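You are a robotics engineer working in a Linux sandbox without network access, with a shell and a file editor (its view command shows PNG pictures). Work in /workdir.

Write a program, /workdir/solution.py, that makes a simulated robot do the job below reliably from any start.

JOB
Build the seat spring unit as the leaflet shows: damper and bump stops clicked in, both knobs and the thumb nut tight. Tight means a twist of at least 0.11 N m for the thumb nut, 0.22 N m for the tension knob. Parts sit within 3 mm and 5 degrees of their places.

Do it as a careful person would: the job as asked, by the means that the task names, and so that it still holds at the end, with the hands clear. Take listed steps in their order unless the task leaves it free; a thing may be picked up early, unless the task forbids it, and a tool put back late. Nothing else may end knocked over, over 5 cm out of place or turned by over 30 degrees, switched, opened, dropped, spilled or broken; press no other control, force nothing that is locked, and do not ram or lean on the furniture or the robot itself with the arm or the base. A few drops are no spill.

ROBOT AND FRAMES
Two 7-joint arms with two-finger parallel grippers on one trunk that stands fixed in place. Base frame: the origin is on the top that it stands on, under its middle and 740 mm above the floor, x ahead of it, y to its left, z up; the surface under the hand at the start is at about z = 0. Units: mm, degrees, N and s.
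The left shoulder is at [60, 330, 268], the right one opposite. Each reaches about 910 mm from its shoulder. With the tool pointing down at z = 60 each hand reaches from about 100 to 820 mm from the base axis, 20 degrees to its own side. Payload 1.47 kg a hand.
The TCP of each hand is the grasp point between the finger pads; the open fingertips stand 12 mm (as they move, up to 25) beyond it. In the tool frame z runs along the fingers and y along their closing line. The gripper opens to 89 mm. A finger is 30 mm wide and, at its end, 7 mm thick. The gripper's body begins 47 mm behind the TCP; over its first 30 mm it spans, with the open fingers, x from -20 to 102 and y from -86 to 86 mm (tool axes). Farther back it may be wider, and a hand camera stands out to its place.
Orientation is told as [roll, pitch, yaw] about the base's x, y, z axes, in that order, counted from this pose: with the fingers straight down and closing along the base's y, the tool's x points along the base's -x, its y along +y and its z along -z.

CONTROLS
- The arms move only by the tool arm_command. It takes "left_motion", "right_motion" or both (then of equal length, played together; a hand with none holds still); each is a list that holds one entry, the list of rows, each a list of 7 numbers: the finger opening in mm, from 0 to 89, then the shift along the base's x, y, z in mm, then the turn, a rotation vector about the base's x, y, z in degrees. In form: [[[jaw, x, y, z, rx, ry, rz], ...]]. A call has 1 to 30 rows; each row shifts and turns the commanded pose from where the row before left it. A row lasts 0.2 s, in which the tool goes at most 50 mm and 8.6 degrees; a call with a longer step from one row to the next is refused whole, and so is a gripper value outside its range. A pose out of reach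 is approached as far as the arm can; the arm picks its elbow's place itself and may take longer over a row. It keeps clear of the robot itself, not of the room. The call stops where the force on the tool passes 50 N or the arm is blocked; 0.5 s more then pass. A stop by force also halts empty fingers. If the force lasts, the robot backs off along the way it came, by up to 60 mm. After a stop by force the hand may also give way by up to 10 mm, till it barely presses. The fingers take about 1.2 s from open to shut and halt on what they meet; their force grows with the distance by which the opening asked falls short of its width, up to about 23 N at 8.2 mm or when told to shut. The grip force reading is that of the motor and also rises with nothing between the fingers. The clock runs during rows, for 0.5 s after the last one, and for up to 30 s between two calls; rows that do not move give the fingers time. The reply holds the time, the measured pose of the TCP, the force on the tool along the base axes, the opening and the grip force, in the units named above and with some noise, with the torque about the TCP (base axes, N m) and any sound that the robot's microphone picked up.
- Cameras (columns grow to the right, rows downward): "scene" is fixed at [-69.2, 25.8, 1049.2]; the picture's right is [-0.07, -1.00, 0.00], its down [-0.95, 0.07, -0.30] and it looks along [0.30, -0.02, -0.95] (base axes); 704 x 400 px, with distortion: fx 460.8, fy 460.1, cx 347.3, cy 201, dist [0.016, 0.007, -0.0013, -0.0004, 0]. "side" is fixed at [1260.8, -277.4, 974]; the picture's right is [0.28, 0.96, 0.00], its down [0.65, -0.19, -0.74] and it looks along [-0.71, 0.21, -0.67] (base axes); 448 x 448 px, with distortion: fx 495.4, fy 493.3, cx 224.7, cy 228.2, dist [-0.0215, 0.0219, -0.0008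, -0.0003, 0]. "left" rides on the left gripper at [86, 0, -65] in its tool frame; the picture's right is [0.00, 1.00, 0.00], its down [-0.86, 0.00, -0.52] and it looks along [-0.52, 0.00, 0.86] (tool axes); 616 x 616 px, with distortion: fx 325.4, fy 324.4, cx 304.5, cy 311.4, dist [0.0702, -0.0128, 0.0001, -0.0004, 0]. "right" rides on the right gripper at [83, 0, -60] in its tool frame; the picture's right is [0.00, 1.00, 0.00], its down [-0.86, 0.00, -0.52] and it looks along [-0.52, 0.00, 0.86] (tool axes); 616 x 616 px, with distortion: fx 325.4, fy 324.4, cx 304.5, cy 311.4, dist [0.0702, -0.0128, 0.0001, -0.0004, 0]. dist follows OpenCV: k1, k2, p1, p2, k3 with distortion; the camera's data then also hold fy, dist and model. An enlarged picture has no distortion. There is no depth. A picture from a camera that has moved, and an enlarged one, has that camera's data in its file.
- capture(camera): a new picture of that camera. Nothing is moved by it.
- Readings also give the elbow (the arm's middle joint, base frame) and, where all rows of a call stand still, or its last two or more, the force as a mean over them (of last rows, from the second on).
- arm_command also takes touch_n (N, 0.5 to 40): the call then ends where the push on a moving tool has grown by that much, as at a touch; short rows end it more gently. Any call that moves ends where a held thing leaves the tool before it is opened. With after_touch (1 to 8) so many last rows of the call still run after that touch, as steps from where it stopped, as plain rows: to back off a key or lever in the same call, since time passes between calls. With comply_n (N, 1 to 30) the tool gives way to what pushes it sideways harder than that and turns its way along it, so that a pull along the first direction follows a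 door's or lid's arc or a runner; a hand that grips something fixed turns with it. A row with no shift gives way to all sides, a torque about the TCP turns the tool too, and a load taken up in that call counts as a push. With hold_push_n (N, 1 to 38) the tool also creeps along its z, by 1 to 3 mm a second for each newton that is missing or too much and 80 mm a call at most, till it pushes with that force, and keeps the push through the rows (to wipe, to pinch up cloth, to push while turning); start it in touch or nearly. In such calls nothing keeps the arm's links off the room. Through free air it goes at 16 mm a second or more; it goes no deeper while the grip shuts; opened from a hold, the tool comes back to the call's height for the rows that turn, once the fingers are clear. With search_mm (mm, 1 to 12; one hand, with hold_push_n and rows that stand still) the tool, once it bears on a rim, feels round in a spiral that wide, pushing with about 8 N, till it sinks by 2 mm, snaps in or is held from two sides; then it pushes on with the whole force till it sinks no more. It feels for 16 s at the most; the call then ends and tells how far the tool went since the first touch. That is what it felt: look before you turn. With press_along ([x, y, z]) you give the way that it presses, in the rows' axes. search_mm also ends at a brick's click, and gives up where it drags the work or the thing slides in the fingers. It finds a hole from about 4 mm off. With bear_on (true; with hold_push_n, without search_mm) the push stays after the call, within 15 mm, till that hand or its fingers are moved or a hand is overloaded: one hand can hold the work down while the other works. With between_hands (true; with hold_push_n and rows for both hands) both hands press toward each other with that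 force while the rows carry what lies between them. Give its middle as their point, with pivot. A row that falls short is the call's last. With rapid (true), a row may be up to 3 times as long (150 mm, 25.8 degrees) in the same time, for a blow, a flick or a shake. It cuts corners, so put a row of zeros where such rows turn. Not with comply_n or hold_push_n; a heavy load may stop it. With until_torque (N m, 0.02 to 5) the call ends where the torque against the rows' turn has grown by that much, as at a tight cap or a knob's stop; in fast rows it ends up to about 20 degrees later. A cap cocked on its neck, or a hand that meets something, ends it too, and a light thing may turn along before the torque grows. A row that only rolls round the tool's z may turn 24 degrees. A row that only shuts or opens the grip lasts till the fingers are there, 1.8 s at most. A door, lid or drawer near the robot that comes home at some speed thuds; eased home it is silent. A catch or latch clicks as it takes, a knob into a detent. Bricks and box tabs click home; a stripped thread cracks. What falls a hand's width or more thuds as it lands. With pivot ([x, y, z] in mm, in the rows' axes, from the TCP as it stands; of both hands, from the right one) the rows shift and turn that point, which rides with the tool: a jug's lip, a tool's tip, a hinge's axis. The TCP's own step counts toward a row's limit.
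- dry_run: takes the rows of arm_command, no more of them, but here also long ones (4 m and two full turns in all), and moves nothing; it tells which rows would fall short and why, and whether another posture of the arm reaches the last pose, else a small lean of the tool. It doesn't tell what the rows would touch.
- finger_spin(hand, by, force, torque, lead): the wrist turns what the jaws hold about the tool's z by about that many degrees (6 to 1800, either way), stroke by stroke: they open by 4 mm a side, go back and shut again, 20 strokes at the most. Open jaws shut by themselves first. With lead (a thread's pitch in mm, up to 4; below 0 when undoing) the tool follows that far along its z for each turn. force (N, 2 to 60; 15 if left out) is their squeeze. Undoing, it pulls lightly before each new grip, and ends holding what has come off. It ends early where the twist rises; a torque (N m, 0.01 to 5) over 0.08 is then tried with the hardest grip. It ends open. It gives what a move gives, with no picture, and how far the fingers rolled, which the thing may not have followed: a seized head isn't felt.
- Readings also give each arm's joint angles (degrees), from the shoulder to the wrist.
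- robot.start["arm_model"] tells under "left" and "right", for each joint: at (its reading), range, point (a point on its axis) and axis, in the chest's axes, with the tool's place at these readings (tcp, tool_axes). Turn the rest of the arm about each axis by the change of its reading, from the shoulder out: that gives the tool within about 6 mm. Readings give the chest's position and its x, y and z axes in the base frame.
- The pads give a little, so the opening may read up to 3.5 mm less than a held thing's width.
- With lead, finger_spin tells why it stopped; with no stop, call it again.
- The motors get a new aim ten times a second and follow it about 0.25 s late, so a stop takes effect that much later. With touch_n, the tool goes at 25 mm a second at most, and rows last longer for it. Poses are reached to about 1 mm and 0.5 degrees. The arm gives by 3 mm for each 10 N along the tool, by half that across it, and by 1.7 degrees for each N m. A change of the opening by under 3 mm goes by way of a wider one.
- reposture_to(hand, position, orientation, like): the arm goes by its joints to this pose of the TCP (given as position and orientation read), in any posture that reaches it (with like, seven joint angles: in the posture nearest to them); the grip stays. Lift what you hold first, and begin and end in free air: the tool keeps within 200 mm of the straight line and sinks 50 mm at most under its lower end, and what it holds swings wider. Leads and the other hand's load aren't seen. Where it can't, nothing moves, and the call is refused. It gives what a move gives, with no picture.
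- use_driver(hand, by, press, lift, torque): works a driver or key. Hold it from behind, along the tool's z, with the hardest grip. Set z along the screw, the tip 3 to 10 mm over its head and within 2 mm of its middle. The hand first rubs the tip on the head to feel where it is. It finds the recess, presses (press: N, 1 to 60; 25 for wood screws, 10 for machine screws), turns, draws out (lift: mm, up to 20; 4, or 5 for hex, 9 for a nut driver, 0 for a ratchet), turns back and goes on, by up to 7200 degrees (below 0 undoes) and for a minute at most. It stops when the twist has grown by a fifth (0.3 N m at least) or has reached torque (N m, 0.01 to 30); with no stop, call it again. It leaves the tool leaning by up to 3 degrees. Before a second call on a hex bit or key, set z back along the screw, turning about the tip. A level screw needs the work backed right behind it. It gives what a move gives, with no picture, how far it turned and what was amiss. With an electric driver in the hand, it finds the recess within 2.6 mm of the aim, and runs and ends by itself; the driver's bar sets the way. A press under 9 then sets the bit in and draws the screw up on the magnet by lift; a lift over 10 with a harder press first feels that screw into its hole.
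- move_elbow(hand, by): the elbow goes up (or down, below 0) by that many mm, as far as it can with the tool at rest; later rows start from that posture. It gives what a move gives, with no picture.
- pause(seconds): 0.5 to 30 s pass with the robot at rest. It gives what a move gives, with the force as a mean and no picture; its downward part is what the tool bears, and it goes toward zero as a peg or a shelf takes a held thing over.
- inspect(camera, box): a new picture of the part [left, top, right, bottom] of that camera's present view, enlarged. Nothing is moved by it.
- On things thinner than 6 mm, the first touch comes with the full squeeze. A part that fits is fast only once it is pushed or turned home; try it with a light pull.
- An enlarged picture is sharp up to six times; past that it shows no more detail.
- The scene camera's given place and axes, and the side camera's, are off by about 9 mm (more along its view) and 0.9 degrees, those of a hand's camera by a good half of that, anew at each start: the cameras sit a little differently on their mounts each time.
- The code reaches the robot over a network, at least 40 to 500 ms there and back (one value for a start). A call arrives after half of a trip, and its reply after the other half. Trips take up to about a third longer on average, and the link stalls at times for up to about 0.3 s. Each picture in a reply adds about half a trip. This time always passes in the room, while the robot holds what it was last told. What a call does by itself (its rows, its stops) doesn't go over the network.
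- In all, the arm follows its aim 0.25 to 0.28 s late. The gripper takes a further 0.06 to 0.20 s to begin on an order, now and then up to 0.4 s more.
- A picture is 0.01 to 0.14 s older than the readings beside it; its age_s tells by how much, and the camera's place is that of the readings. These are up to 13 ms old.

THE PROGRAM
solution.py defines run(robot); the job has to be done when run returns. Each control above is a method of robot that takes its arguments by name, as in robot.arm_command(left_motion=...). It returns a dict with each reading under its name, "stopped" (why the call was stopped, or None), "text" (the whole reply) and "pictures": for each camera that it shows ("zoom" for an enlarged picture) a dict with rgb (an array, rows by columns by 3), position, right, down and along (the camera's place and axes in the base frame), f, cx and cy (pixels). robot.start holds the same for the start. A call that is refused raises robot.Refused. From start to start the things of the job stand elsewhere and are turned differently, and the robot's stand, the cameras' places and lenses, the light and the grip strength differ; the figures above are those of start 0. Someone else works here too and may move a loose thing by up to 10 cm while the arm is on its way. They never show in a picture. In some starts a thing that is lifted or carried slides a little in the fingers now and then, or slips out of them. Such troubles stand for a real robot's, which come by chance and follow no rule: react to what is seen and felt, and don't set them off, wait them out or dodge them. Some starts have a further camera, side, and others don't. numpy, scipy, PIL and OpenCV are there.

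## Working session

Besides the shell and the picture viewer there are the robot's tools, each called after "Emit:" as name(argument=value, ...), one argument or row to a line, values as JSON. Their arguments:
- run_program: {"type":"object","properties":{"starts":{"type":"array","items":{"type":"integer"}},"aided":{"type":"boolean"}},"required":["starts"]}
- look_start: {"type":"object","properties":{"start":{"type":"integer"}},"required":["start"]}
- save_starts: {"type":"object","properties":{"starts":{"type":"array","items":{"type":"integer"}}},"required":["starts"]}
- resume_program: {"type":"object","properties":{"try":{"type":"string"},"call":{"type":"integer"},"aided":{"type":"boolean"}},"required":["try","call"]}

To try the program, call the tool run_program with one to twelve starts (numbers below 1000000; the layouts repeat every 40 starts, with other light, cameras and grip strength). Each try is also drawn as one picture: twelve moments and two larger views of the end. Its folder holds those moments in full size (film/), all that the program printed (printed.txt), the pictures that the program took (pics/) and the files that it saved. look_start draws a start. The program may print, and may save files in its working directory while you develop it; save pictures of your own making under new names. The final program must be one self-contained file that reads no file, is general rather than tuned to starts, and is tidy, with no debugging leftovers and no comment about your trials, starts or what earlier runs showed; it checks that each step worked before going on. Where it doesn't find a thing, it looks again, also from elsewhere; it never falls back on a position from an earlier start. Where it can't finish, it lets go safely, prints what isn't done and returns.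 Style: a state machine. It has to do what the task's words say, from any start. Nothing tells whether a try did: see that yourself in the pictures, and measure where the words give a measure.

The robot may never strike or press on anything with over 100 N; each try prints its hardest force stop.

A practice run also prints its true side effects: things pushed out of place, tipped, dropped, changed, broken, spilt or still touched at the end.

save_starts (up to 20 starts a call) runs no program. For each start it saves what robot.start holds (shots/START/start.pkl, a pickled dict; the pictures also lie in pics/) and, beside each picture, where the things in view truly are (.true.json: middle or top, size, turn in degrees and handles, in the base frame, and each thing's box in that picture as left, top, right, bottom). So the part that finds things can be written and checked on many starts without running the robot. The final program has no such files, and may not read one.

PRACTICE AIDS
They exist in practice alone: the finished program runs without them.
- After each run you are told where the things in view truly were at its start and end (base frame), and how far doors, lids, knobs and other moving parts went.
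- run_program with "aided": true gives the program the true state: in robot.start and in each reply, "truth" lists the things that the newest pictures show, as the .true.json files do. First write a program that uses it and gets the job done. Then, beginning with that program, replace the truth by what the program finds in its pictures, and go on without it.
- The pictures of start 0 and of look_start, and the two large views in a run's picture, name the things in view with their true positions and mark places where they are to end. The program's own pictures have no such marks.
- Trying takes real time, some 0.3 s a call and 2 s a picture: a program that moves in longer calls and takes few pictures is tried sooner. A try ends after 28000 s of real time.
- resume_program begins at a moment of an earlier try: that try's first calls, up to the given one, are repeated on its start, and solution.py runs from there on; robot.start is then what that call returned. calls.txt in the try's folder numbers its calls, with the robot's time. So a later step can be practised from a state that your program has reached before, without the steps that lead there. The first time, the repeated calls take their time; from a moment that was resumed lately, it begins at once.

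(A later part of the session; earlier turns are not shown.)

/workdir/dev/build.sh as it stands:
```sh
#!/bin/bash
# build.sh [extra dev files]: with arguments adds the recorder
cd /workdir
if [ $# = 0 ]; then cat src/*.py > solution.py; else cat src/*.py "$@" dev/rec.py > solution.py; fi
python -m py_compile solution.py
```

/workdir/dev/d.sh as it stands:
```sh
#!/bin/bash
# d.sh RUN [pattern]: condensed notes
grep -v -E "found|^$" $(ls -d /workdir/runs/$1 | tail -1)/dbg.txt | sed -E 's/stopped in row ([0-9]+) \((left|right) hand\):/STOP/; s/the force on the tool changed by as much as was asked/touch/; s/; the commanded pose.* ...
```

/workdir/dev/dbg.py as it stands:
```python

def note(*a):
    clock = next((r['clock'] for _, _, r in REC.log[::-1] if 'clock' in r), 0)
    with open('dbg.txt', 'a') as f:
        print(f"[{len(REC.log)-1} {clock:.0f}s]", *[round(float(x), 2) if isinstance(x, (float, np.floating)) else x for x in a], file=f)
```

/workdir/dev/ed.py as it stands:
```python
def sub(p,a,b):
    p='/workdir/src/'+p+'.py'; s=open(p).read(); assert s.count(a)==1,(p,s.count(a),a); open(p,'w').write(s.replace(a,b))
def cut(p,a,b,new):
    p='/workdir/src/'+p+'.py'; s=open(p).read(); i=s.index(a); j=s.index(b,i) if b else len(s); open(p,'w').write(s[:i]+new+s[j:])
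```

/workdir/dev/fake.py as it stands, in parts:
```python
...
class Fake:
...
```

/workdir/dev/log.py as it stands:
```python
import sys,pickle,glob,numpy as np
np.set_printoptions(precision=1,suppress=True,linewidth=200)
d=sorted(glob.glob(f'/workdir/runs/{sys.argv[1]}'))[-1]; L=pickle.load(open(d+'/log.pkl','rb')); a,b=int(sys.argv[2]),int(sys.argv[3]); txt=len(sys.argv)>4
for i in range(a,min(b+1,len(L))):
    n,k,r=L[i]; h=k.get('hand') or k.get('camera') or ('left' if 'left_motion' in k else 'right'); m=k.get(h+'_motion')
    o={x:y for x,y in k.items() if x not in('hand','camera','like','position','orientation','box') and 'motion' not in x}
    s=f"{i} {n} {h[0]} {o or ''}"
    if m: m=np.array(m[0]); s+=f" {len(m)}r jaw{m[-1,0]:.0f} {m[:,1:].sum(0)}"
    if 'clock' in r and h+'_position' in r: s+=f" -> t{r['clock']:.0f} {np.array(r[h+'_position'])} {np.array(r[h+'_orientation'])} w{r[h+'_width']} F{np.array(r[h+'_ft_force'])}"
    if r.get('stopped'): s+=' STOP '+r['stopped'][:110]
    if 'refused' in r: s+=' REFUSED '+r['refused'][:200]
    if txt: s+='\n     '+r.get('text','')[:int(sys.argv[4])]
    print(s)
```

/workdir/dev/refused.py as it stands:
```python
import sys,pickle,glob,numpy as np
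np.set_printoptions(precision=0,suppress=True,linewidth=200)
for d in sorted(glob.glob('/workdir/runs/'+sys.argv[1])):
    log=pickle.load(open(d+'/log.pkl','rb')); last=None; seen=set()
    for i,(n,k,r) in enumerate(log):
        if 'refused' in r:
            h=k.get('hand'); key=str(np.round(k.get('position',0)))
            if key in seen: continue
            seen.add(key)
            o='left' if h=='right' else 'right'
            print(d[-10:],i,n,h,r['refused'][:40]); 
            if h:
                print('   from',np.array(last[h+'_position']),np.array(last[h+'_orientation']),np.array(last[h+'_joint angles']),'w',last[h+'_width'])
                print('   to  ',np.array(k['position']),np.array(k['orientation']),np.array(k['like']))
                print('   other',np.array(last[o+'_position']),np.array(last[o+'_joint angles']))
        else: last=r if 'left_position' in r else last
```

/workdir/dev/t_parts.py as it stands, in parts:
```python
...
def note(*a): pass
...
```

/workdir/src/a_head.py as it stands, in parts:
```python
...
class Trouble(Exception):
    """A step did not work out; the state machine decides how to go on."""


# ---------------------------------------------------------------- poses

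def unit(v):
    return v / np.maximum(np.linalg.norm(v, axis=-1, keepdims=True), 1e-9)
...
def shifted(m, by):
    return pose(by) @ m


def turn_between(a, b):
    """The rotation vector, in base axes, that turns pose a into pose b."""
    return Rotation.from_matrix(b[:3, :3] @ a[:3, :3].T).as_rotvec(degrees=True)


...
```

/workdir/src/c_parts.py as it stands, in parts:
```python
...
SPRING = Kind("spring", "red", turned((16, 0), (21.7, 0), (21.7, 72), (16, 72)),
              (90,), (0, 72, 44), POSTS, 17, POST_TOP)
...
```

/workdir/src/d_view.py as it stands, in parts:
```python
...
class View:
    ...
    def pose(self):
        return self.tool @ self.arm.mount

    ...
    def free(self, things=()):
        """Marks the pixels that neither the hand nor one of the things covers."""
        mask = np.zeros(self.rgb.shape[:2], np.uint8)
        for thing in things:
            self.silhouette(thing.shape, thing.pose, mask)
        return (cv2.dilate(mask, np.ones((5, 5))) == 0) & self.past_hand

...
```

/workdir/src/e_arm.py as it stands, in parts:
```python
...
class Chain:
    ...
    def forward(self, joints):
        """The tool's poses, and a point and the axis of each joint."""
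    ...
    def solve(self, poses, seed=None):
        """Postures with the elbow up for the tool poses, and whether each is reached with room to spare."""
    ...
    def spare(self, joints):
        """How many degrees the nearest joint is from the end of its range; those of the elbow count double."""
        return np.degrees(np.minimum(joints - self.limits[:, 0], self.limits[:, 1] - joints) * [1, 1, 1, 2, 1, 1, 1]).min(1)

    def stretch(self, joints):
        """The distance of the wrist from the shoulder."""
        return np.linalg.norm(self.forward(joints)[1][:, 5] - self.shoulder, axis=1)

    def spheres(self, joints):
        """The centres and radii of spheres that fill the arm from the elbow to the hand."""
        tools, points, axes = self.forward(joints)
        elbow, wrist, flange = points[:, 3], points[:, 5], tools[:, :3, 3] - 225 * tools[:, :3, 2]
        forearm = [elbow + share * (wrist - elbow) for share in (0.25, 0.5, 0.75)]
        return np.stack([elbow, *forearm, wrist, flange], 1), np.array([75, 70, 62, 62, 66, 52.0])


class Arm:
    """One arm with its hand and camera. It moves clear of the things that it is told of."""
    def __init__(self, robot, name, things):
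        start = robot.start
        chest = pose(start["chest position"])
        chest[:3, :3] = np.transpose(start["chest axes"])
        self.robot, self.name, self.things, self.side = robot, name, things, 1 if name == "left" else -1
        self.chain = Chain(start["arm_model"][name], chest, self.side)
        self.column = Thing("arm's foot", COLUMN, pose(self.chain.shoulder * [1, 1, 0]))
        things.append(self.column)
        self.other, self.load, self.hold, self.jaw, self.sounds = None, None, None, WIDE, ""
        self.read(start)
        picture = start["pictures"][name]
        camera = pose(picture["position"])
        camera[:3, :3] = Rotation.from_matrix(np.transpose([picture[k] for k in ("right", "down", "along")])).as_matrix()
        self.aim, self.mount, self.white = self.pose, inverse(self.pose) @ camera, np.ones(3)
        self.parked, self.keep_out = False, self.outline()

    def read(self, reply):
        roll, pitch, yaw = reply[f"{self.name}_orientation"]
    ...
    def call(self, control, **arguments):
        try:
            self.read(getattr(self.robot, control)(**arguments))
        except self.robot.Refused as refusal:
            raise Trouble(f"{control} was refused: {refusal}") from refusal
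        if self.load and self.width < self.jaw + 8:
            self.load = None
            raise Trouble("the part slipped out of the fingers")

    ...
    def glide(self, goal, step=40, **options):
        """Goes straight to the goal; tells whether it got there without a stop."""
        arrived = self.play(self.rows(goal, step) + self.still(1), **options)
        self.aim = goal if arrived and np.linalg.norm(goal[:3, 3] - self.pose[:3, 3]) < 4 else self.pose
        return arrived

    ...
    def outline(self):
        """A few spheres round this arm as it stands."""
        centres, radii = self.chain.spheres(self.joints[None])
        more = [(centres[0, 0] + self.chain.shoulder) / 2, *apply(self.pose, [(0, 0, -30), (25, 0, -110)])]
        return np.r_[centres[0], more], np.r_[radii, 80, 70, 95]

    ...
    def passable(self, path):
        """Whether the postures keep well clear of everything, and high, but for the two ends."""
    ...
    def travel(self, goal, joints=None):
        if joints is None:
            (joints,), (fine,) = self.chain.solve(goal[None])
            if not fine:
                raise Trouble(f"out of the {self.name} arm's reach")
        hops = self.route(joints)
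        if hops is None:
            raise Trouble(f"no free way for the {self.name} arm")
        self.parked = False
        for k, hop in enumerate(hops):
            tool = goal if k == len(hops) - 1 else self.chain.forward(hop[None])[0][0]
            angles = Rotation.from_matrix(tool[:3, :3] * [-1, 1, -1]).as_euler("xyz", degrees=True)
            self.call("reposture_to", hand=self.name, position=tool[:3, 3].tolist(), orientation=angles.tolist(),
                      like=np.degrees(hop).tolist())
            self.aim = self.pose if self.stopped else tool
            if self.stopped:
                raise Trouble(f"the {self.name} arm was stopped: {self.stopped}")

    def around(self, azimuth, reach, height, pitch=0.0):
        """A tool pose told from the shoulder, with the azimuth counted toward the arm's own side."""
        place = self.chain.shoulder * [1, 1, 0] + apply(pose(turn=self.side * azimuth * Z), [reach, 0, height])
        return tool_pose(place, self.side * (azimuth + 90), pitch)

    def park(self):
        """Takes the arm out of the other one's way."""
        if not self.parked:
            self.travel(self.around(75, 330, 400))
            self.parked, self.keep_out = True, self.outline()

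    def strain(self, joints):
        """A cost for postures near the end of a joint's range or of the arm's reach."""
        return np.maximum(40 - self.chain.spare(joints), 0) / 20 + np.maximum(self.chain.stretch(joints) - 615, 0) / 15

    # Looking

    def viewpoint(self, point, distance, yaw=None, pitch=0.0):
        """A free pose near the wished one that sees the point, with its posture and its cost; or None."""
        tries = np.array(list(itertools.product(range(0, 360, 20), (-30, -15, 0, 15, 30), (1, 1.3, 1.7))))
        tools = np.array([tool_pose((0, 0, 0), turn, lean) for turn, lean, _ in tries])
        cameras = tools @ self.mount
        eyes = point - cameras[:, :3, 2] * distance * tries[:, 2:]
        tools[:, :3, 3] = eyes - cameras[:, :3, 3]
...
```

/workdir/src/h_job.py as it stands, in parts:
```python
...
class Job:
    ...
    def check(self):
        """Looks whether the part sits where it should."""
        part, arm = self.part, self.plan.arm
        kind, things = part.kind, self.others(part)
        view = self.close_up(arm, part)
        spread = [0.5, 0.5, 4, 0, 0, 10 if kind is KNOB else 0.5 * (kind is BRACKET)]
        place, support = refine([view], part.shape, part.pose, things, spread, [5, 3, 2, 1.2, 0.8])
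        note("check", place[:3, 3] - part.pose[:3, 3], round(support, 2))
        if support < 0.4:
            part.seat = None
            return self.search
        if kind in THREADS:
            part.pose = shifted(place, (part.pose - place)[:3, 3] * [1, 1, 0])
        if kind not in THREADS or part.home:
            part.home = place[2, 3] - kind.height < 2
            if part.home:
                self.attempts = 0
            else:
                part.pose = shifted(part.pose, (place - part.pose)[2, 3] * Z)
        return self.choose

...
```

```bash
cd /workdir; cat dev/ed.py dev/t_plan.py; cat > /tmp/p.py <<'E'
exec(open('/workdir/dev/fake.py').read().split("if __name__")[0])
f=Fake(0); a=Arm(f,'left',[])
for az,r,h in ((75,330,400),(75,440,450),(75,400,560),(75,460,400),(80,420,500)):
    q,ok=a.chain.solve(a.around(az,r,h)[None]); print(az,r,h,np.degrees(q),ok,a.chain.forward(q)[1][0,3])
E
python /tmp/p.py
```

```text
def sub(p,a,b):
    p='/workdir/src/'+p+'.py'; s=open(p).read(); assert s.count(a)==1,(p,s.count(a),a); open(p,'w').write(s.replace(a,b))
def cut(p,a,b,new):
    p='/workdir/src/'+p+'.py'; s=open(p).read(); i=s.index(a); j=s.index(b,i) if b else len(s); open(p,'w').write(s[:i]+new+s[j:])
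import sys; sys.path.insert(0,'dev')
from fake import *
TRUTH=pickle.load(open('/workdir/truth_all.pkl','rb'))
TN={'coil spring':'spring','seat bracket':'bracket'}; K={k.name:k for k in LEAFLET_ORDER}
import os
EXTRA=pickle.load(open('/workdir/extra.pkl','rb')) if os.path.exists('/workdir/extra.pkl') else {}
def scene(n):
    r=Fake(n); r.verbose=False; th=[Thing("clamp", CLAMP, pose()), Thing("pole", POLE, pose())]; arms=[Arm(r,h,th) for h in HANDS]; arms[0].other,arms[1].other=arms[::-1]
    for a in arms: a.joints=a.chain.solve(a.around(75,330,400)[None])[0][0]; a.pose=a.around(75,330,400); a.keep_out=a.outline()
    T=list(TRUTH[n]); T+=[t for t in EXTRA.get(n,[]) if t['name'] not in[x['name'] for x in T]]
    for t in T:
        nm=TN.get(t['name'],t['name']); c=np.array(t['centre'],float); P=level([c[0],c[1],t['yaw']])
        if nm=='spring unit base': base=Thing('base',BASE,P); th.append(base)
        elif nm=='parts rack': th.append(Thing(nm,RACK,P))
        elif nm=='bracket rest': th.append(Thing(nm,REST,P))
        elif nm=='leaflet':
            v=unit(np.array([-P[1,0],P[0,0],0])); v*=np.sign(v@(c-base.pose[:3,3])); th.append(Thing(nm,LEAFLET,level([*(c-96.5*v)[:2],bearing(v)])@pose(turn=90*X)))
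        elif nm=='bracket':
            top=t['foot_top_z'][1]; P=pose(c)@pose(turn=t['yaw']*Z)@pose(turn=(-t['tilt'] if t['tilt']>8 else 0)*X)@pose([0,0,-12]); P[2,3]+=max(0,-apply(P,BRACKET.shape.corners)[:,2].min()); th.append(Thing(nm,BRACKET.shape,P,BRACKET))
        else: th.append(Thing(nm,K[nm].shape,resting(K[nm],c,t['tilt'] if t['tilt']>20 else 0,t['yaw']),K[nm]))
    return arms,th,base
def desc(p): return f"{p.arm.name[0]} {p.cost:.1f}(t{angle_between(p.pinch.hold[:3,2],-Z):.0f}"+(f" d{p.place.drop}" if p.place.drop else "")+")"
if __name__=='__main__':
  for k in LEAFLET_ORDER*(len(sys.argv)<2): p=pinches(k); print(k.name,len(p),[(round(angle_between(q.hold[:3,2],-Z)),round(float(q.cost),1),round(float(apply(inverse(q.hold),finger_tip(q.width)*Z)[2]),1)) for q in p[:4]])
  for n in map(int,sys.argv[1:]):
    arms,th,base=scene(n); t=time.time(); out=[]
    for k in LEAFLET_ORDER:
        seats=list(k.seats)
        for part in [x for x in th if x.kind is k]:
            d=''
            for i in range(3):
                p=make_plan(arms,part,base,seats,th); d+=' '+(desc(p) if p else 'NONE')
                if not p or p.seat is not None: break
                part.pose=p.place.tool@p.pinch.hold; d+=' >'
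            seat=p.seat if p and p.seat is not None else seats[0]; seats.remove(seat)
            if not p or p.cost>5.5 or '>' in d: out.append(k.name.split()[-1]+d)
            part.pose=base.pose@pose([seat,0,k.height]); part.seat=seat
    print(n,' | '.join(out),f'{time.time()-t:.0f}s',flush=True)
75 330 400 [[-75.  -26.7  -0.  114.    0.   92.7 -90. ]] [ True] [ 38.2 248.4 553.5]
75 440 450 [[-75.   -2.6   0.   82.9   0.   99.6 -90. ]] [ True] [ 70.2 368.  563.1]
75 400 560 [[-75.    5.3   0.   51.6   0.  123.1 -90. ]] [ True] [ 80.6 406.6 555. ]
75 460 400 [[-75.   -1.8  -0.   90.7   0.   91.1 -90. ]] [ True] [ 71.2 371.7 562.6]
80 420 500 [[-80.   -1.4   0.   72.5   0.  109.  -90. ]] [ True] [ 67.9 374.6 562.3]
```

```bash
cd /workdir; cat > /tmp/e.py <<'E'
exec(open('/workdir/dev/ed.py').read())
sub('e_arm','self.travel(self.around(75, 330, 400))','self.travel(self.around(75, 420, 520))')
sub('e_arm','''        self.parked, self.keep_out = False, self.outline()

''','''        self.parked, self.keep_out, self.barred = False, self.outline(), []

''')
cut('e_arm','    def strain(self, joints):','    # Looking','''    def strain(self, joints):
        """A cost for postures near the end of a joint's range or of the arm's reach, or near the robot's own body."""
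        cost = np.maximum(40 - self.chain.spare(joints), 0) / 20 + np.maximum(self.chain.stretch(joints) - 615, 0) / 15
        links = self.chain.spheres(joints)[0]
        for axis, least in ((self.other.chain.shoulder, 215), (-20 * X, 145)):
            cost += np.maximum(least - np.linalg.norm((links - axis)[..., :2], axis=2).min(1), 0) / 4
        for barred in self.barred:
            cost += np.maximum(12 - np.degrees(abs(joints - barred)[:, :4]).max(1), 0)
        return cost

''')
cut('e_arm','        for k, hop in enumerate(hops):','    def around(','''        for k, hop in enumerate(hops):
            self.hop(goal if k == len(hops) - 1 else self.chain.forward(hop[None])[0][0], hop)

    def hop(self, tool, joints):
        """Goes to the posture by the joints; where the robot declines that, in a straight line if that is free."""
        angles = Rotation.from_matrix(tool[:3, :3] * [-1, 1, -1]).as_euler("xyz", degrees=True)
        try:
            self.call("reposture_to", hand=self.name, position=tool[:3, 3].tolist(), orientation=angles.tolist(),
                      like=np.degrees(joints).tolist())
            self.aim = self.pose if self.stopped else tool
        except Declined:
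            note("declined", tool[:3, 3], np.degrees(joints))
            self.barred.append(joints)
            shares = np.linspace(0, 1, 40)
            line = np.array([pose(self.pose[:3, 3] + share * (tool - self.pose)[:3, 3], share * turn_between(self.pose, tool))
                             @ shifted(self.pose, -self.pose[:3, 3]) for share in shares])
            postures, fine = self.chain.solve(line, self.joints + shares[:, None] * (joints - self.joints))
            if not (fine[1:].all() and self.passable(postures) and self.glide(tool) and self.aim is tool):
                raise
        if self.stopped:
            raise Trouble(f"the {self.name} arm was stopped: {self.stopped}")

''')
sub('e_arm','raise Trouble(f"{control} was refused: {refusal}") from refusal','raise Declined(f"{control} was refused: {refusal}") from refusal')
sub('a_head','''how to go on."""
''','''how to go on."""


class Declined(Trouble):
    """The robot would not make a move."""
''')
sub('h_job','part.home = place[2, 3] - kind.height < 2','part.home = place[2, 3] - kind.height < (6 if kind is SPRING else 3)')
E
python /tmp/e.py; sed -i 's/75,330,400/75,420,520/g' dev/t_plan.py; export OMP_NUM_THREADS=1; (python dev/t_plan.py $(seq 0 2 39) > /tmp/pl0.txt 2>&1 &); timeout 570 python dev/t_plan.py $(seq 1 2 39) > /tmp/pl1.txt 2>&1; cat /tmp/pl0.txt /tmp/pl1.txt | sort -n
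```

```text
0 stop r 12.1(t70) > r 0.8(t0) | bracket NONE 25s
1 bracket l 8.2(t16) | knob r 6.0(t30) 32s
2 cup l 5.7(t8 d42) 10s
3 bracket r 6.7(t16) 29s
4 stop NONE | cup l 6.1(t38) | bracket r 5.5(t16) 101s
5 stop l 5.6(t24) 75s
6  48s
7 cup l 6.1(t38) | spring NONE 80s
8  9s
9  16s
10 cup r 6.1(t38) | knob r 6.5(t38) 17s
11 stop r 9.4(t45) 45s
12 cup l 6.9(t38) | cup l 8.4(t45) 15s
13 stop l 5.6(t24) 80s
14  20s
15 cup r 6.7(t30) | knob r 7.9(t16) 24s
16  8s
17 bracket r 12.0(t16) | bush l 6.1(t38) 41s
18  12s
19 cup l 6.1(t38) 12s
20 bush r 7.7(t30) 34s
21 stop r 6.4(t38) | cup l 6.1(t38) | bush l 5.9(t16) 94s
22 cup l 6.1(t38) 15s
23 buffer r 6.6(t30) 25s
24 bracket r 14.2(t16) 9s
25  11s
26 cup r 6.1(t38) 13s
28 bush r 6.2(t30) 24s
30  14s
32 cup l 6.1(t38) | bracket l 5.5(t16) | nut r 5.8(t30) 75s
34 buffer r 5.9(t24) 38s
36 bush r 5.6(t16) | knob r 5.5(t24) 32s
```

```bash
cd /workdir; pkill -f t_plan; dev/build.sh dev/dbg.py && echo ok
```

```text
ok
```

Emit:
run_program(
  starts=[8,24,13,30],
  aided=true,
)

```text
start 8: the program ran to its end; ended at 464 s after 222 calls; force stops 0; side effects: none; picture: runs/012_start8/film.png
truly, at the start (base frame, mm): spring unit base middle [380.0, 50.0, 64.0], turned -90.0 degrees; seat bracket middle [165.0, -113.0, 12.0], turned 89.0 degrees; rubber buffer middle [672.0, -219.0, 6.0], turned 84.0 degrees; spring cup middle [382.0, 453.0, 10.0], turned 55.0 degrees; coil spring middle [332.0, 261.0, 36.0], turned 90.0 degrees; guide bush middle [416.0, -149.0, 14.0], turned 84.0 degrees; spring cup middle [432.0, 340.0, 10.0], turned 63.0 degrees; coil spring middle [151.0, 99.0, 36.0], turned 152.0 degrees; guide bush middle [240.0, -140.0, 14.0], turned -21.0 degrees; damper middle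 [452.0, -326.0, 55.0], turned -89.0 degrees; thumb nut middle [306.0, -160.0, 9.0], turned -18.0 degrees; bump stop middle [556.0, -176.0, 24.0], turned -50.0 degrees; tension knob middle [250.0, -237.0, 12.0], turned 59.0 degrees; bump stop middle [522.0, -422.0, 24.0], turned 88.0 degrees; tension knob middle [236.0, -370.0, 12.0], turned -155.0 degrees; bracket rest middle [250.0, 50.0, 6.0], turned -90.0 degrees
truly, at the end (base frame, mm): spring unit base middle [380.0, 50.0, 64.0], turned -90.0 degrees; seat bracket middle [182.0, -96.0, 12.0], turned 82.0 degrees; rubber buffer middle [672.0, -219.0, 6.0], turned 84.0 degrees; spring cup middle [379.0, -50.0, 22.0], turned 68.0 degrees; coil spring middle [382.0, 149.0, 53.0], turned -170.0 degrees; guide bush middle [416.0, -149.0, 14.0], turned 84.0 degrees; spring cup middle [381.0, 149.0, 22.0], turned 82.0 degrees; coil spring middle [380.0, -50.0, 53.0], turned 76.0 degrees; guide bush middle [240.0, -140.0, 14.0], turned -21.0 degrees; damper middle [380.0, 50.0, 67.0], turned -44.0 degrees; thumb nut middle [306.0, -160.0, 9.0], turned -18.0 degrees; bump stop middle [380.0, 2.0, 27.0], turned -20.0 degrees; tension knob middle [250.0, -237.0, 12.0], turned 59.0 degrees; bump stop middle [380.0, 98.0, 27.0], turned 165.0 degrees; tension knob middle [236.0, -370.0, 12.0], turned -155.0 degrees
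pick: the bracket is stuck
recover: the part slipped out of the fingers
no way to take the bracket
not done: 1 x bracket
not done: 2 x guide bush
not done: 2 x tension knob
not done: 1 x rubber buffer
not done: 1 x thumb nut
calls 223 real 544 cpu 54 began 05:45:38

start 24: the program ran to its end; ended at 478 s after 245 calls; force stops 0; side effects: none; picture: runs/012_start24/film.png
truly, at the start (base frame, mm): spring unit base middle [380.0, 50.0, 64.0], turned -90.0 degrees; seat bracket middle [229.0, 305.0, 12.0], turned 78.0 degrees; rubber buffer middle [416.0, -398.0, 6.0], turned -13.0 degrees; spring cup middle [171.0, 122.0, 10.0], turned 145.0 degrees; coil spring middle [443.0, 395.0, 36.0], turned -76.0 degrees; guide bush middle [133.0, -64.0, 14.0], turned -48.0 degrees; spring cup middle [378.0, 275.0, 10.0], turned 102.0 degrees; coil spring middle [449.0, 493.0, 36.0], turned -103.0 degrees; guide bush middle [273.0, -191.0, 14.0], turned -40.0 degrees; damper middle [446.0, -305.0, 55.0], turned -90.0 degrees; thumb nut middle [338.0, -125.0, 9.0], turned -154.0 degrees; bump stop middle [254.0, -62.0, 24.0], turned -51.0 degrees; tension knob middle [158.0, -162.0, 12.0], turned -59.0 degrees; bump stop middle [557.0, -266.0, 24.0], turned 28.0 degrees; tension knob middle [257.0, -297.0, 12.0], turned -31.0 degrees; parts rack middle [420.0, -250.0, 9.0], turned -90.0 degrees
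truly, at the end (base frame, mm): spring unit base middle [380.0, 50.0, 64.0], turned -90.0 degrees; seat bracket middle [230.0, 305.0, 12.0], turned 78.0 degrees; rubber buffer middle [416.0, -398.0, 6.0], turned -13.0 degrees; spring cup middle [380.0, -50.0, 22.0], turned -129.0 degrees; coil spring middle [380.0, 150.0, 53.0], turned -46.0 degrees; guide bush middle [133.0, -64.0, 14.0], turned -48.0 degrees; spring cup middle [380.0, 150.0, 22.0], turned -146.0 degrees; coil spring middle [381.0, -50.0, 53.0], turned -88.0 degrees; guide bush middle [273.0, -191.0, 14.0], turned -40.0 degrees; damper middle [380.0, 50.0, 67.0], turned -40.0 degrees; thumb nut middle [338.0, -125.0, 9.0], turned -154.0 degrees; bump stop middle [380.0, 98.0, 27.0], turned 70.0 degrees; tension knob middle [158.0, -162.0, 12.0], turned -59.0 degrees; bump stop middle [380.0, 2.0, 27.0], turned 88.0 degrees; tension knob middle [257.0, -297.0, 12.0], turned -31.0 degrees
pick: the fingers did not close on the bracket as they should
look_over: reposture_to was refused: it found no way there; nothing moved
approach: reposture_to was refused: it found no way there; nothing moved
look_over: reposture_to was refused: it found no way there; nothing moved
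not done: 1 x bracket
not done: 2 x guide bush
not done: 2 x tension knob
not done: 1 x rubber buffer
not done: 1 x thumb nut
calls 246 real 587 cpu 76 began 05:45:37

start 13: the program ran to its end; ended at 302 s after 121 calls; force stops 0; side effects: none; picture: runs/012_start13/film.png
truly, at the start (base frame, mm): spring unit base middle [406.0, 76.0, 64.0], turned -81.0 degrees; seat bracket middle [155.0, 29.0, 12.0], turned -102.0 degrees; rubber buffer middle [445.0, -402.0, 6.0], turned -171.0 degrees; spring cup middle [425.0, 319.0, 10.0], turned 123.0 degrees; coil spring middle [519.0, 291.0, 36.0], turned 105.0 degrees; guide bush middle [151.0, -177.0, 14.0], turned -31.0 degrees; spring cup middle [475.0, 403.0, 10.0], turned 18.0 degrees; coil spring middle [169.0, 243.0, 36.0], turned -8.0 degrees; guide bush middle [293.0, -365.0, 14.0], turned -69.0 degrees; damper middle [439.0, -234.0, 55.0], turned -72.0 degrees; thumb nut middle [404.0, -339.0, 9.0], turned 179.0 degrees; bump stop middle [207.0, -328.0, 24.0], turned 160.0 degrees; tension knob middle [578.0, -342.0, 12.0], turned -92.0 degrees; bump stop middle [298.0, -17.0, 24.0], turned 112.0 degrees; tension knob middle [239.0, -161.0, 12.0], turned -146.0 degrees; parts rack middle [397.0, -190.0, 9.0], turned -72.0 degrees
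truly, at the end (base frame, mm): spring unit base middle [406.0, 76.0, 64.0], turned -81.0 degrees; seat bracket middle [155.0, 29.0, 12.0], turned -102.0 degrees; rubber buffer middle [445.0, -402.0, 6.0], turned -171.0 degrees; spring cup middle [425.0, 319.0, 10.0], turned 123.0 degrees; coil spring middle [519.0, 291.0, 36.0], turned 105.0 degrees; guide bush middle [151.0, -177.0, 14.0], turned -31.0 degrees; spring cup middle [475.0, 403.0, 10.0], turned 18.0 degrees; coil spring middle [169.0, 243.0, 36.0], turned -8.0 degrees; guide bush middle [293.0, -365.0, 14.0], turned -69.0 degrees; damper middle [406.0, 76.0, 67.0], turned -34.0 degrees; thumb nut middle [404.0, -339.0, 9.0], turned 179.0 degrees; bump stop middle [207.0, -328.0, 24.0], turned 160.0 degrees; tension knob middle [578.0, -342.0, 12.0], turned -92.0 degrees; bump stop middle [399.0, 123.0, 27.0], turned -120.0 degrees; tension knob middle [239.0, -161.0, 12.0], turned -146.0 degrees; parts rack middle [397.0, -190.0, 9.0], turned -73.0 degrees
approach: reposture_to was refused: it found no way there; nothing moved
take_stock: the left arm was stopped: stopped (left hand): the arm was blocked (arm near the other arm); the commanded pose is now the measured one
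take_stock: the left arm was stopped: stopped (left hand): the arm was blocked (arm near the other arm); the commanded pose is now the measured one
take_stock: reposture_to was refused: it found no way there; nothing moved
take_stock: the left arm was stopped: stopped (left hand): the arm was blocked (arm near the other arm); the commanded pose is now the measured one
take_stock: the left arm was stopped: stopped (left hand): the arm was blocked (arm near the other arm); the commanded pose is now the measured one
take_stock: the left arm was stopped: stopped (left hand): the arm was blocked (arm near the other arm); the commanded pose is now the measured one
reposture_to was refused: it found no way there; nothing moved
not done: 1 x bump stop
not done: 2 x spring cup
not done: 2 x spring
not done: 1 x bracket
not done: 2 x guide bush
not done: 2 x tension knob
not done: 1 x rubber buffer
not done: 1 x thumb nut
calls 122 real 448 cpu 160 began 05:45:39

start 30: the program ran to its end; ended at 1134 s after 364 calls; force stops 0; side effects: none; picture: runs/012_start30/film.png
truly, at the start (base frame, mm): spring unit base middle [380.0, 150.0, 64.0], turned -90.0 degrees; seat bracket middle [137.0, 145.0, 19.0], turned 178.0 degrees; rubber buffer middle [452.0, -264.0, 6.0], turned 38.0 degrees; spring cup middle [317.0, 379.0, 10.0], turned -83.0 degrees; coil spring middle [206.0, 418.0, 36.0], turned 110.0 degrees; guide bush middle [190.0, 49.0, 14.0], turned 101.0 degrees; spring cup middle [490.0, 423.0, 10.0], turned -162.0 degrees; coil spring middle [326.0, 482.0, 36.0], turned 44.0 degrees; guide bush middle [270.0, -104.0, 14.0], turned -33.0 degrees; damper middle [447.0, -200.0, 55.0], turned -91.0 degrees; thumb nut middle [264.0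, 50.0, 9.0], turned -62.0 degrees; bump stop middle [344.0, -25.0, 24.0], turned -120.0 degrees; tension knob middle [225.0, -233.0, 12.0], turned -4.0 degrees; bump stop middle [230.0, -33.0, 24.0], turned -45.0 degrees; tension knob middle [137.0, -65.0, 12.0], turned -64.0 degrees; leaflet middle [603.0, 127.0, 133.0], turned -88.0 degrees
truly, at the end (base frame, mm): spring unit base middle [380.0, 150.0, 64.0], turned -90.0 degrees; seat bracket middle [381.0, 150.0, 101.0], turned 90.0 degrees; rubber buffer middle [379.0, 150.0, 100.0], turned -126.0 degrees; spring cup middle [380.0, 50.0, 21.0], turned 140.0 degrees; coil spring middle [380.0, 50.0, 53.0], turned -10.0 degrees; guide bush middle [380.0, 250.0, 94.0], turned 85.0 degrees; spring cup middle [380.0, 251.0, 21.0], turned -125.0 degrees; coil spring middle [381.0, 252.0, 53.0], turned 59.0 degrees; guide bush middle [380.0, 50.0, 94.0], turned -92.0 degrees; damper middle [380.0, 150.0, 67.0], turned -1.0 degrees; thumb nut middle [380.0, 150.0, 114.0], turned 18.0 degrees; bump stop middle [380.0, 102.0, 27.0], turned -91.0 degrees; tension knob middle [380.0, 250.0, 119.0], turned -177.0 degrees; bump stop middle [380.0, 198.0, 27.0], turned 60.0 degrees; tension knob middle [380.0, 50.0, 119.0], turned -129.0 degrees
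calls 365 real 1793 cpu 78 began 05:45:38
```

```bash
cd /workdir; dev/d.sh 012_start30 330 | sed -n '/plan bracket/,$p' | grep -v -E "gripped"; echo; dev/d.sh 012_start8 | sed -n '/plan bracket/,$p'; echo; dev/d.sh 012_start24 | sed -n '/plan bracket/,$p' | head -20; echo;  dev/d.sh 012_start13 | tail -22 | head -8
```

```text
[193 370s] plan bracket right 0 4.3 lean 8 drop 0
[200 388s] seen [137.2 145.5 6.6] [-0.5 0.3 -0.3] 3 0.85
[208 401s] held [-0. -0.3 -0.6] [-0.8 0.3 0.1] 0.82 48.0
[209 401s] base [-0. 0.2 0.] -0.0 0.92
[210 403s] over [-0.1 0.5 38.9] [-0.2 -0.3 -0.2]
[211 406s] down [0.5 0.3 -0.3] [0.4 0.5 -2.2] False 
[214 409s] check [0.4 0.3 -0.4] 0.89
[214 409s] plan guide bush right 100 1.5 lean 0 drop 0
[219 418s] seen [189.9 49.6 0.] [0.3 0.5 0.] 0 0.91
[227 431s] held [-0.1 -0.4 0.1] [-0.2 -0.4 -0.] 0.9 28.8
[228 431s] base [0.2 -0. -0.] -0.05 0.9
[229 433s] over [-0.6 0.1 53.1] [-0.2 0.1 -0.1]
[230 436s] down [-0.2 0.4 0.] [-0.2 0.3 0.1] False 
[233 440s] check [0. 0. 0.3] 0.85
[233 440s] plan guide bush right -100 1.6 lean 0 drop 0
[236 444s] seen [270.1 -104.2 0.] [-0.2 0.2 0.] 0 0.92
[243 456s] held [-0.1 -0.5 0.1] [-0.1 -0.2 -0.] 0.92 30.1
[244 456s] base [-0. 0.9 -0.] -0.01 0.88
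[246 459s] over [0.5 0.2 52.6] [0.2 -0. -0.1]
[247 461s] down [0.8 0.5 45.2] [0. -0.2 -0.5] True 
[248 463s] down [0.8 -0.7 1.4] [-3.4 -2.1 6.5] False 
[249 464s] down [0.8 -0.7 1.4] [-3.5 -2.3 6.5] False 
[252 468s] check [0.8 -1.1 0.7] 0.88
[252 468s] plan tension knob left 100 2.6 lean 8 drop 0
[259 488s] seen [225.2 -232.6 -0.] [0.2 -0.1 -0.] 0 0.63
[267 504s] held [-1. -0.2 -0.] [0.4 1.5 -0.1] 0.79 38.9
[268 504s] base [0.6 0. -0.] 0.1 0.92
[269 506s] over [-0.1 -0. 25.] [-0.1 0.2 0.]
[270 508s] down [-0.1 -0.3 9.1] [-2.3 0.4 1.3] False 
[273 510s] check [-0.5 2.7 -3.1] 0.75
[273 510s] plan tension knob left 100 1.6 lean 0 drop 0
[277 582s] spin [-0.5 -0.1 -2.8] ingers rolled: 1030.0 | strokes: 7
[278 645s] spin [-0.7 0.5 -6.5] ingers rolled: 900.0 | strokes: 6
[279 681s] spin [-0.4 0.2 -7.3] ingers rolled: 259.0 | strokes: 4 | stopped: the twist at the wrist rose to the torque asked for
[282 684s] check [-0.5 2. -2.4] 0.76
[282 684s] plan tension knob left -100 2.4 lean 8 drop 0
[284 688s] seen [137.4 -64.8 -0.] [-1.2 -0.1 -0.] 0 0.66
[292 701s] held [0.2 -0. 0.4] [-0. 1.2 0.1] 0.78 38.9
[293 701s] base [0.8 0.5 -0.] -0.01 0.74
[294 703s] over [0.3 0.1 24.7] [-0.1 -0.2 0.1]
[295 705s] down [-0.8 -0.1 8.4] [-0.9 1.5 0.8] False 
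[298 708s] check [-1. 1.9 -3.4] 0.77
[298 708s] plan tension knob left -100 1.6 lean 0 drop 0
[302 778s] spin [-1. -0.5 -2.9] ingers rolled: 1000.0 | strokes: 7
[303 844s] spin [-1.2 -0.6 -6.2] ingers rolled: 900.0 | strokes: 6
[304 880s] spin [-1. -1.1 -7.] ingers rolled: 258.0 | strokes: 4 | stopped: the twist at the wrist rose to the torque asked for
[307 883s] check [-2.2 0.7 -1.4] 0.71
[307 883s] plan rubber buffer right 0 2.3 lean 0 drop 0
[313 896s] seen [451.6 -264.1 -0.] [-0.5 0.6 -0.] 0 0.96
[323 915s] held [0. -0.5 -0.3] [0.3 0.3 -0.] 0.95 28.0
[324 915s] base [0. -0.1 -0.] 0.16 0.94
[326 918s] over [-0.3 0.1 34.3] [0.2 0.2 -0.]
[327 921s] down [-0.2 0.6 -0.1] [0.2 -1.7 2.] False 
[330 924s] check [-0.2 0.4 0.6] 0.91
[330 924s] plan thumb nut right 0 1.5 lean 0 drop 0
[335 934s] seen [263.7 49.1 -0.] [0. -0.4 -0.] 0 0.95
[345 952s] held [0.1 -0.6 0.2] [0.4 0.4 -0.] 0.97 28.0
[346 952s] base [-0.1 0.1 -0.] 0.19 0.93
[348 955s] over [-0. -0.5 22.9] [-0.1 0.1 0.]
[349 958s] down [0.5 0.1 7.5] [-0.2 1.8 -0.5] True 
[352 960s] check [0.4 0.2 -0.2] 0.96
[352 960s] plan thumb nut right 0 1.5 lean 0 drop 0
[357 1028s] spin [0.3 0.2 -2.7] ingers rolled: 930.0 | strokes: 6
[358 1089s] spin [-0.1 -0.5 -6.8] ingers rolled: 900.0 | strokes: 6
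[359 1125s] spin [0.1 -0.5 -8.4] ingers rolled: 321.0 | strokes: 4 | stopped: the twist at the wrist rose to the torque asked for
[362 1128s] check [0.5 0.6 0.9] 0.96

[197 405s] plan bracket left 0 4.0 lean 8 drop 0
[204 423s] seen [164.2 -112.5 0.2] [-1.1 0. -0.1] 1 0.81
[208 432s] gripped 48.0 [0.1 -0.2 0.]
[209 434s] TROUBLE pick the bracket is stuck
[210 436s] TROUBLE recover the part slipped out of the fingers
[216 446s] again bracket [182.1 -95.5 12.] 0 0.81
[216 446s] missing [] 1
[220 455s] look_over bracket [182.1 -95.3 11.6] 1 158 0.9

[192 369s] plan bracket right 0 14.0 lean 0 drop 0
[198 383s] declined [228.7 305.8 104.8] [75.5 44.2 -0. 73.3 -1.2 62.4 -1.7]
[200 388s] seen [229.8 305.6 0.8] [0.7 -0.1 -0.2] 0 0.79
[204 396s] gripped 0.0 [1. -1.3 7.5]
[204 396s] TROUBLE pick the fingers did not close on the bracket as they should
[210 409s] again bracket [229.6 305.1 12.] 1 0.91
[210 409s] missing [] 1
[214 416s] declined [222.2 265. 230.] [74.5 10.7 -0. 115.5 6.9 24.1 -11.1]
[217 420s] again bracket [229.4 305.1 12.3] 1 0.91
[217 420s] missing [] 1
[222 431s] look_over bracket [229.5 305.2 12.] 0 -172 0.84
[222 431s] plan bracket right 0 14.6 lean 16 drop 0
[224 436s] declined [227.8 298.3 107.] [75. 31.9 0. 99.1 0.6 32.9 -2.9]
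[230 446s] again bracket [229.7 305. 11.7] 1 0.91
[230 446s] missing [] 1
[234 454s] declined [230.2 303.5 163.6] [71.8 32.2 0. 86.6 14.2 52. -56.]
[238 461s] again bracket [229.6 305. 11.9] 1 0.91
[238 461s] missing [] 1
[243 472s] look_over bracket [229.3 305.2 12.3] 1 -179 0.86

[72 161s] over [0. 0. 21.] [-0.1 -0.1 0.]
[73 164s] down [0.2 0.2 1.4] [-0.6 0.1 2.1] False 
[74 165s] down [0.3 0.2 1.4] [-0.6 0.1 1.9] False 
[75 166s] pushed [0. 0.2 0.5] [-5.2 -6.7 13.1] False snap
[78 170s] check [0.1 0.6 -0.2] 0.92
[78 170s] plan bump stop right 48 1.4 lean 0 drop 0
[82 208s] seen [297.9 -16.6 -0.] [0.1 0.1 -0.] 0 0.79
[86 216s] gripped 23.3 [0. 0. -0.1]
```

View /workdir/runs/012_start30/film.png

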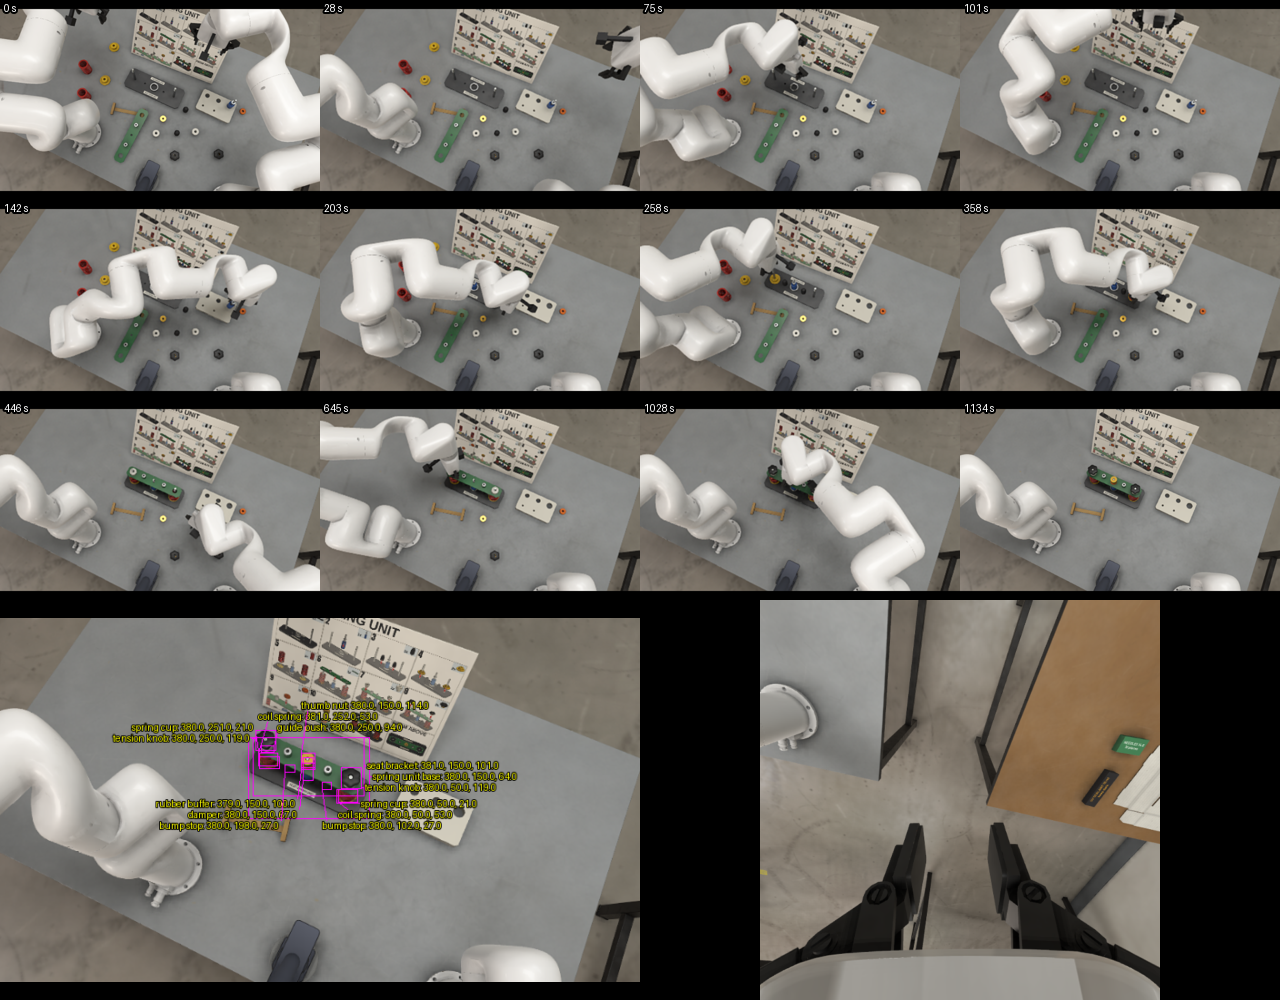

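```bash
cd /workdir; python dev/log.py 012_start8 203 211 | cut -c1-260; python dev/log.py 012_start24 196 206 | cut -c1-260; dev/d.sh 012_start13 | tail -12 | head -5;  python dev/log.py 012_start13 94 106 | cut -c1-260; python dev/refused.py '012*' | cut -c1-120 | head -40
```

```text
203 reposture_to l  -> t423 [ 165.2 -108.8  106.2] [-0.7  8.  89.3] w60.0 F[-0.3  1.4 -0.3]
204 capture l 
205 arm_command l  2r jaw60 [ -1.1  -0.  -25.1   0.2  -0.1  -0.2] -> t425 [ 163.5 -110.    82.1] [-0.7  8.1 89.3] w60.0 F[0.2 0.3 0.7]
206 arm_command l {'touch_n': 6} 3r jaw60 [  0.   0. -55.   0.   0.   0.] -> t428 [ 164.4 -110.5   29. ] [-0.6  8.1 89.2] w60.0 F[0.2 0.6 0.1]
207 arm_command l  2r jaw60 [0. 1. 0. 0. 0. 0.] -> t430 [ 164.9 -109.2   27.8] [-0.6  8.1 89.3] w60.0 F[-0.2 -0.4 -0.9]
208 arm_command l  2r jaw0 [0. 0. 0. 0. 0. 0.] -> t432 [ 164.6 -109.2   27.9] [-0.6  8.1 89.2] w48.0 F[ 0.1 -0.2  0. ]
209 arm_command l  4r jaw0 [ 0.   0.  81.9  0.   0.   0. ] -> t434 [ 163.7 -107.5  113.9] [-0.6  8.5 89.2] w12.7 F[-0.3  0.2 -0.3] STOP stopped in row 4 (left hand): the held thing left the tool; the commanded pose is now the measured one
210 arm_command l  3r jaw0 [ 0.   0.  50.8  0.   0.   0. ] -> t436 [ 164.  -107.6  163.8] [-0.8  8.2 89.2] w0.2 F[0.1 0.  0. ]
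211 arm_command l  2r jaw60 [0. 0. 0. 0. 0. 0.] -> t438 [ 163.4 -108.3  163.7] [-0.8  8.2 89.2] w59.3 F[0.1 0.1 0.5]
196 reposture_to r  -> t381 [ 480.1 -330.8  400.1] [   0.1    0.1 -134.3] w59.6 F[-0.5  0.7 -0.3]
197 reposture_to r  -> t383 [508.7  11.6 281.7] [   0.4   -0.1 -118.4] w60.0 F[-0.4  0.  -0.5]
198 reposture_to r  REFUSED it found no way there; nothing moved
199 arm_command r  13r jaw60 [-279.   292.2 -176.2    0.    -0.6   16. ] -> t388 [228.2 306.3 106.4] [   1.1    0.  -102.2] w59.9 F[-0.5  0.2  0.2]
200 capture r 
201 arm_command r  2r jaw60 [  1.1  -0.2 -25.2   0.3   1.   -0.2] -> t390 [228.6 305.5  80.6] [   0.1    0.  -102.2] w59.9 F[0.1 0.2 0.1]
202 arm_command r {'touch_n': 6} 3r jaw60 [  0.   0. -55.   0.   0.   0.] -> t393 [228.2 306.2  25.5] [   0.1    0.  -102.2] w59.9 F[-0.3  0.6  1.3]
203 arm_command r  2r jaw60 [ 2. -1.  0.  0.  0.  0.] -> t394 [230.6 305.8  25.3] [   0.1    0.1 -102.2] w59.9 F[-0.2 -0.1  0.2]
204 arm_command r  2r jaw0 [0. 0. 0. 0. 0. 0.] -> t396 [231.5 306.   29.3] [   0.1    0.3 -102.3] w0.0 F[ 1.  -1.3  7.5]
205 arm_command r  2r jaw60 [0. 0. 0. 0. 0. 0.] -> t399 [231.3 305.6  29.3] [  -0.1    0.3 -102.2] w60.4 F[-0.5 -0.1  0. ]
206 arm_command r  5r jaw60 [  0.    0.  120.7   0.    0.    0. ] -> t401 [232.  304.6 146.7] [  -0.1    0.3 -102.2] w60.4 F[0.2 0.6 0.1]
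[93 227s] over [0.5 -0.3 15.2] [0.2 0.1 0.3]
[94 229s] down [-0.5 -0.1 0.3] [-2.2 -2.1 4.2] False snap
[97 233s] check [-0.1 0. 0.1] 0.73
[97 233s] plan bump stop left -48 6.0 lean 24 drop 0
[102 274s] declined [215.3 -313.2 170.] [72. 29.4 -0. 92.4 25.6 44.5 -64.3]
94 arm_command r {'touch_n': 9} 7r jaw0 [  0.    0.  -15.5   0.    0.    0. ] -> t229 [398.8 123.4  38.8] [ -0.1   0.1 128.8] w23.3 F[-2.2 -2.1  4.2]
95 arm_command r  2r jaw36 [0. 0. 0. 0. 0. 0.] -> t231 [398.8 123.3  38.7] [ -0.1   0.1 128.8] w36.4 F[0.1 0.5 0.9]
96 arm_command r  5r jaw36 [  0.    0.  136.9   0.    0.    0. ] -> t233 [398.4 122.9 175.3] [ -0.2   0.4 128.3] w36.4 F[-0.4 -0.2 -0.3]
97 inspect r 
98 arm_command l  2r jaw36 [0. 0. 0. 0. 0. 0.] -> t266 [169.4 735.6 519.9] [  0.1   0.2 165.1] w35.8 F[-1.  -1.1 -0.4]
99 reposture_to r  -> t268 [ 580.9 -430.9  357.7] [  0.2  -0.1 161.4] w36.4 F[-1.   0.4  0. ]
100 reposture_to r  -> t271 [ 168.4 -735.8  520.8] [  -0.1   -0.1 -164.8] w36.4 F[-0.3 -1.2 -0.3]
101 reposture_to l  -> t274 [642.8 287.9 358. ] [ -4.4  11.1 105.5] w35.8 F[ 0.1 -0.2  0.2]
102 reposture_to l  REFUSED it found no way there; nothing moved
103 arm_command l  21r jaw36 [-427.4 -601.4 -187.8  -12.3    6.2  -46.4] -> t279 [ 219.1 -307.   173.4] [ 0.2 24.1 60.5] w35.8 F[-0.5 -0.8 -0.4]
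104 arm_command l  2r jaw48 [0. 0. 0. 0. 0. 0.] -> t282 [ 219.  -307.   173.2] [ 0.2 24.1 60.5] w48.0 F[ 0.7  0.  -0.4]
105 arm_command l  2r jaw48 [ 0.   0.  -0.2  0.   0.   0. ] -> t283 [ 219.2 -307.   173.3] [ 0.2 24.1 60.5] w48.0 F[-0.3 -0.4  0.5]
106 arm_command l  2r jaw89 [0. 0. 0. 0. 0. 0.] -> t284 [ 219.2 -307.2  172.6] [ 0.2 24.1 60.5] w88.7 F[ 0.2  0.  -0.1]
12_start13 102 reposture_to left it found no way there; nothing moved
   from [643. 288. 358.] [ -4.  11. 106.] [  8.  16. -10.  78.  12.  79. -77.] w 35.8
   to   [ 215. -313.  170.] [-0. 24. 60.] [ 72.  29.  -0.  92.  26.  44. -64.]
   other [ 168. -736.  521.] [-54.   2. -21.  65.   1. 114. -91.]
12_start13 112 reposture_to left it found no way there; nothing moved
   from [ 235. -297.  170.] [ 5. 21. 73.] [ 54.  30.  19.  94.  10.  44. -44.] w 88.7
   to   [ 328. -211.  271.] [   0.    0. -140.] [ 64.  26.   0.  75.  -0.  79. 104.]
   other [ 169. -736.  520.] [-54.   2. -21.  65.   1. 114. -91.]
12_start13 120 reposture_to left it found no way there; nothing moved
   from [ 240. -294.  173.] [ 6. 20. 76.] [ 54.  29.  18.  94.  10.  45. -42.] w 88.7
   to   [ 241. -293.  230.] [ 6. 20. 76.] [ 69.  25.   0.  88.  20.  55. -46.]
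   other [ 169. -736.  520.] [-54.   2. -21.  65.   1. 114. -91.]
12_start24 198 reposture_to right it found no way there; nothing moved
   from [509.  12. 282.] [   0.   -0. -118.] [ 36.  17.   2.  86.  -1.  77. -24.] w 60.0
   to   [229. 306. 105.] [   1.    0. -102.] [75. 44. -0. 73. -1. 62. -2.]
   other [169. 735. 520.] [-44.   1. -32.  66.   1. 113. -90.]
12_start24 214 reposture_to right it found no way there; nothing moved
   from [262. 250. 230.] [ -0.   0. 120.] [ 69.  29.   3.  78.  -1.  73. 132.] w 88.7
   to   [222. 265. 230.] [   0.   30. -100.] [ 74.  11.  -0. 115.   7.  24. -11.]
   other [170. 736. 520.] [-44.   2. -32.  65.   1. 113. -90.]
12_start24 224 reposture_to right it found no way there; nothing moved
   from [230. 304. 164.] [  0.  15. -60.] [ 70.  32.   2.  86.  13.  52. -55.] w 60.1
   to   [228. 298. 107.] [   0.   16. -102.] [75. 32.  0. 99.  1. 33. -3.]
   other [170. 736. 520.] [-44.   2. -32.  65.   1. 113. -90.]
12_start24 234 reposture_to right it found no way there; nothing moved
   from [244. 279. 182.] [  -8.   -0. -150.] [70. 31.  2. 84.  6. 61. 38.] w 88.9
   to   [230. 304. 164.] [  0.  15. -60.] [ 72.  32.   0.  87.  14.  52. -56.]
   other [170. 736. 520.] [-44.   2. -32.  65.   1. 113. -90.]
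```

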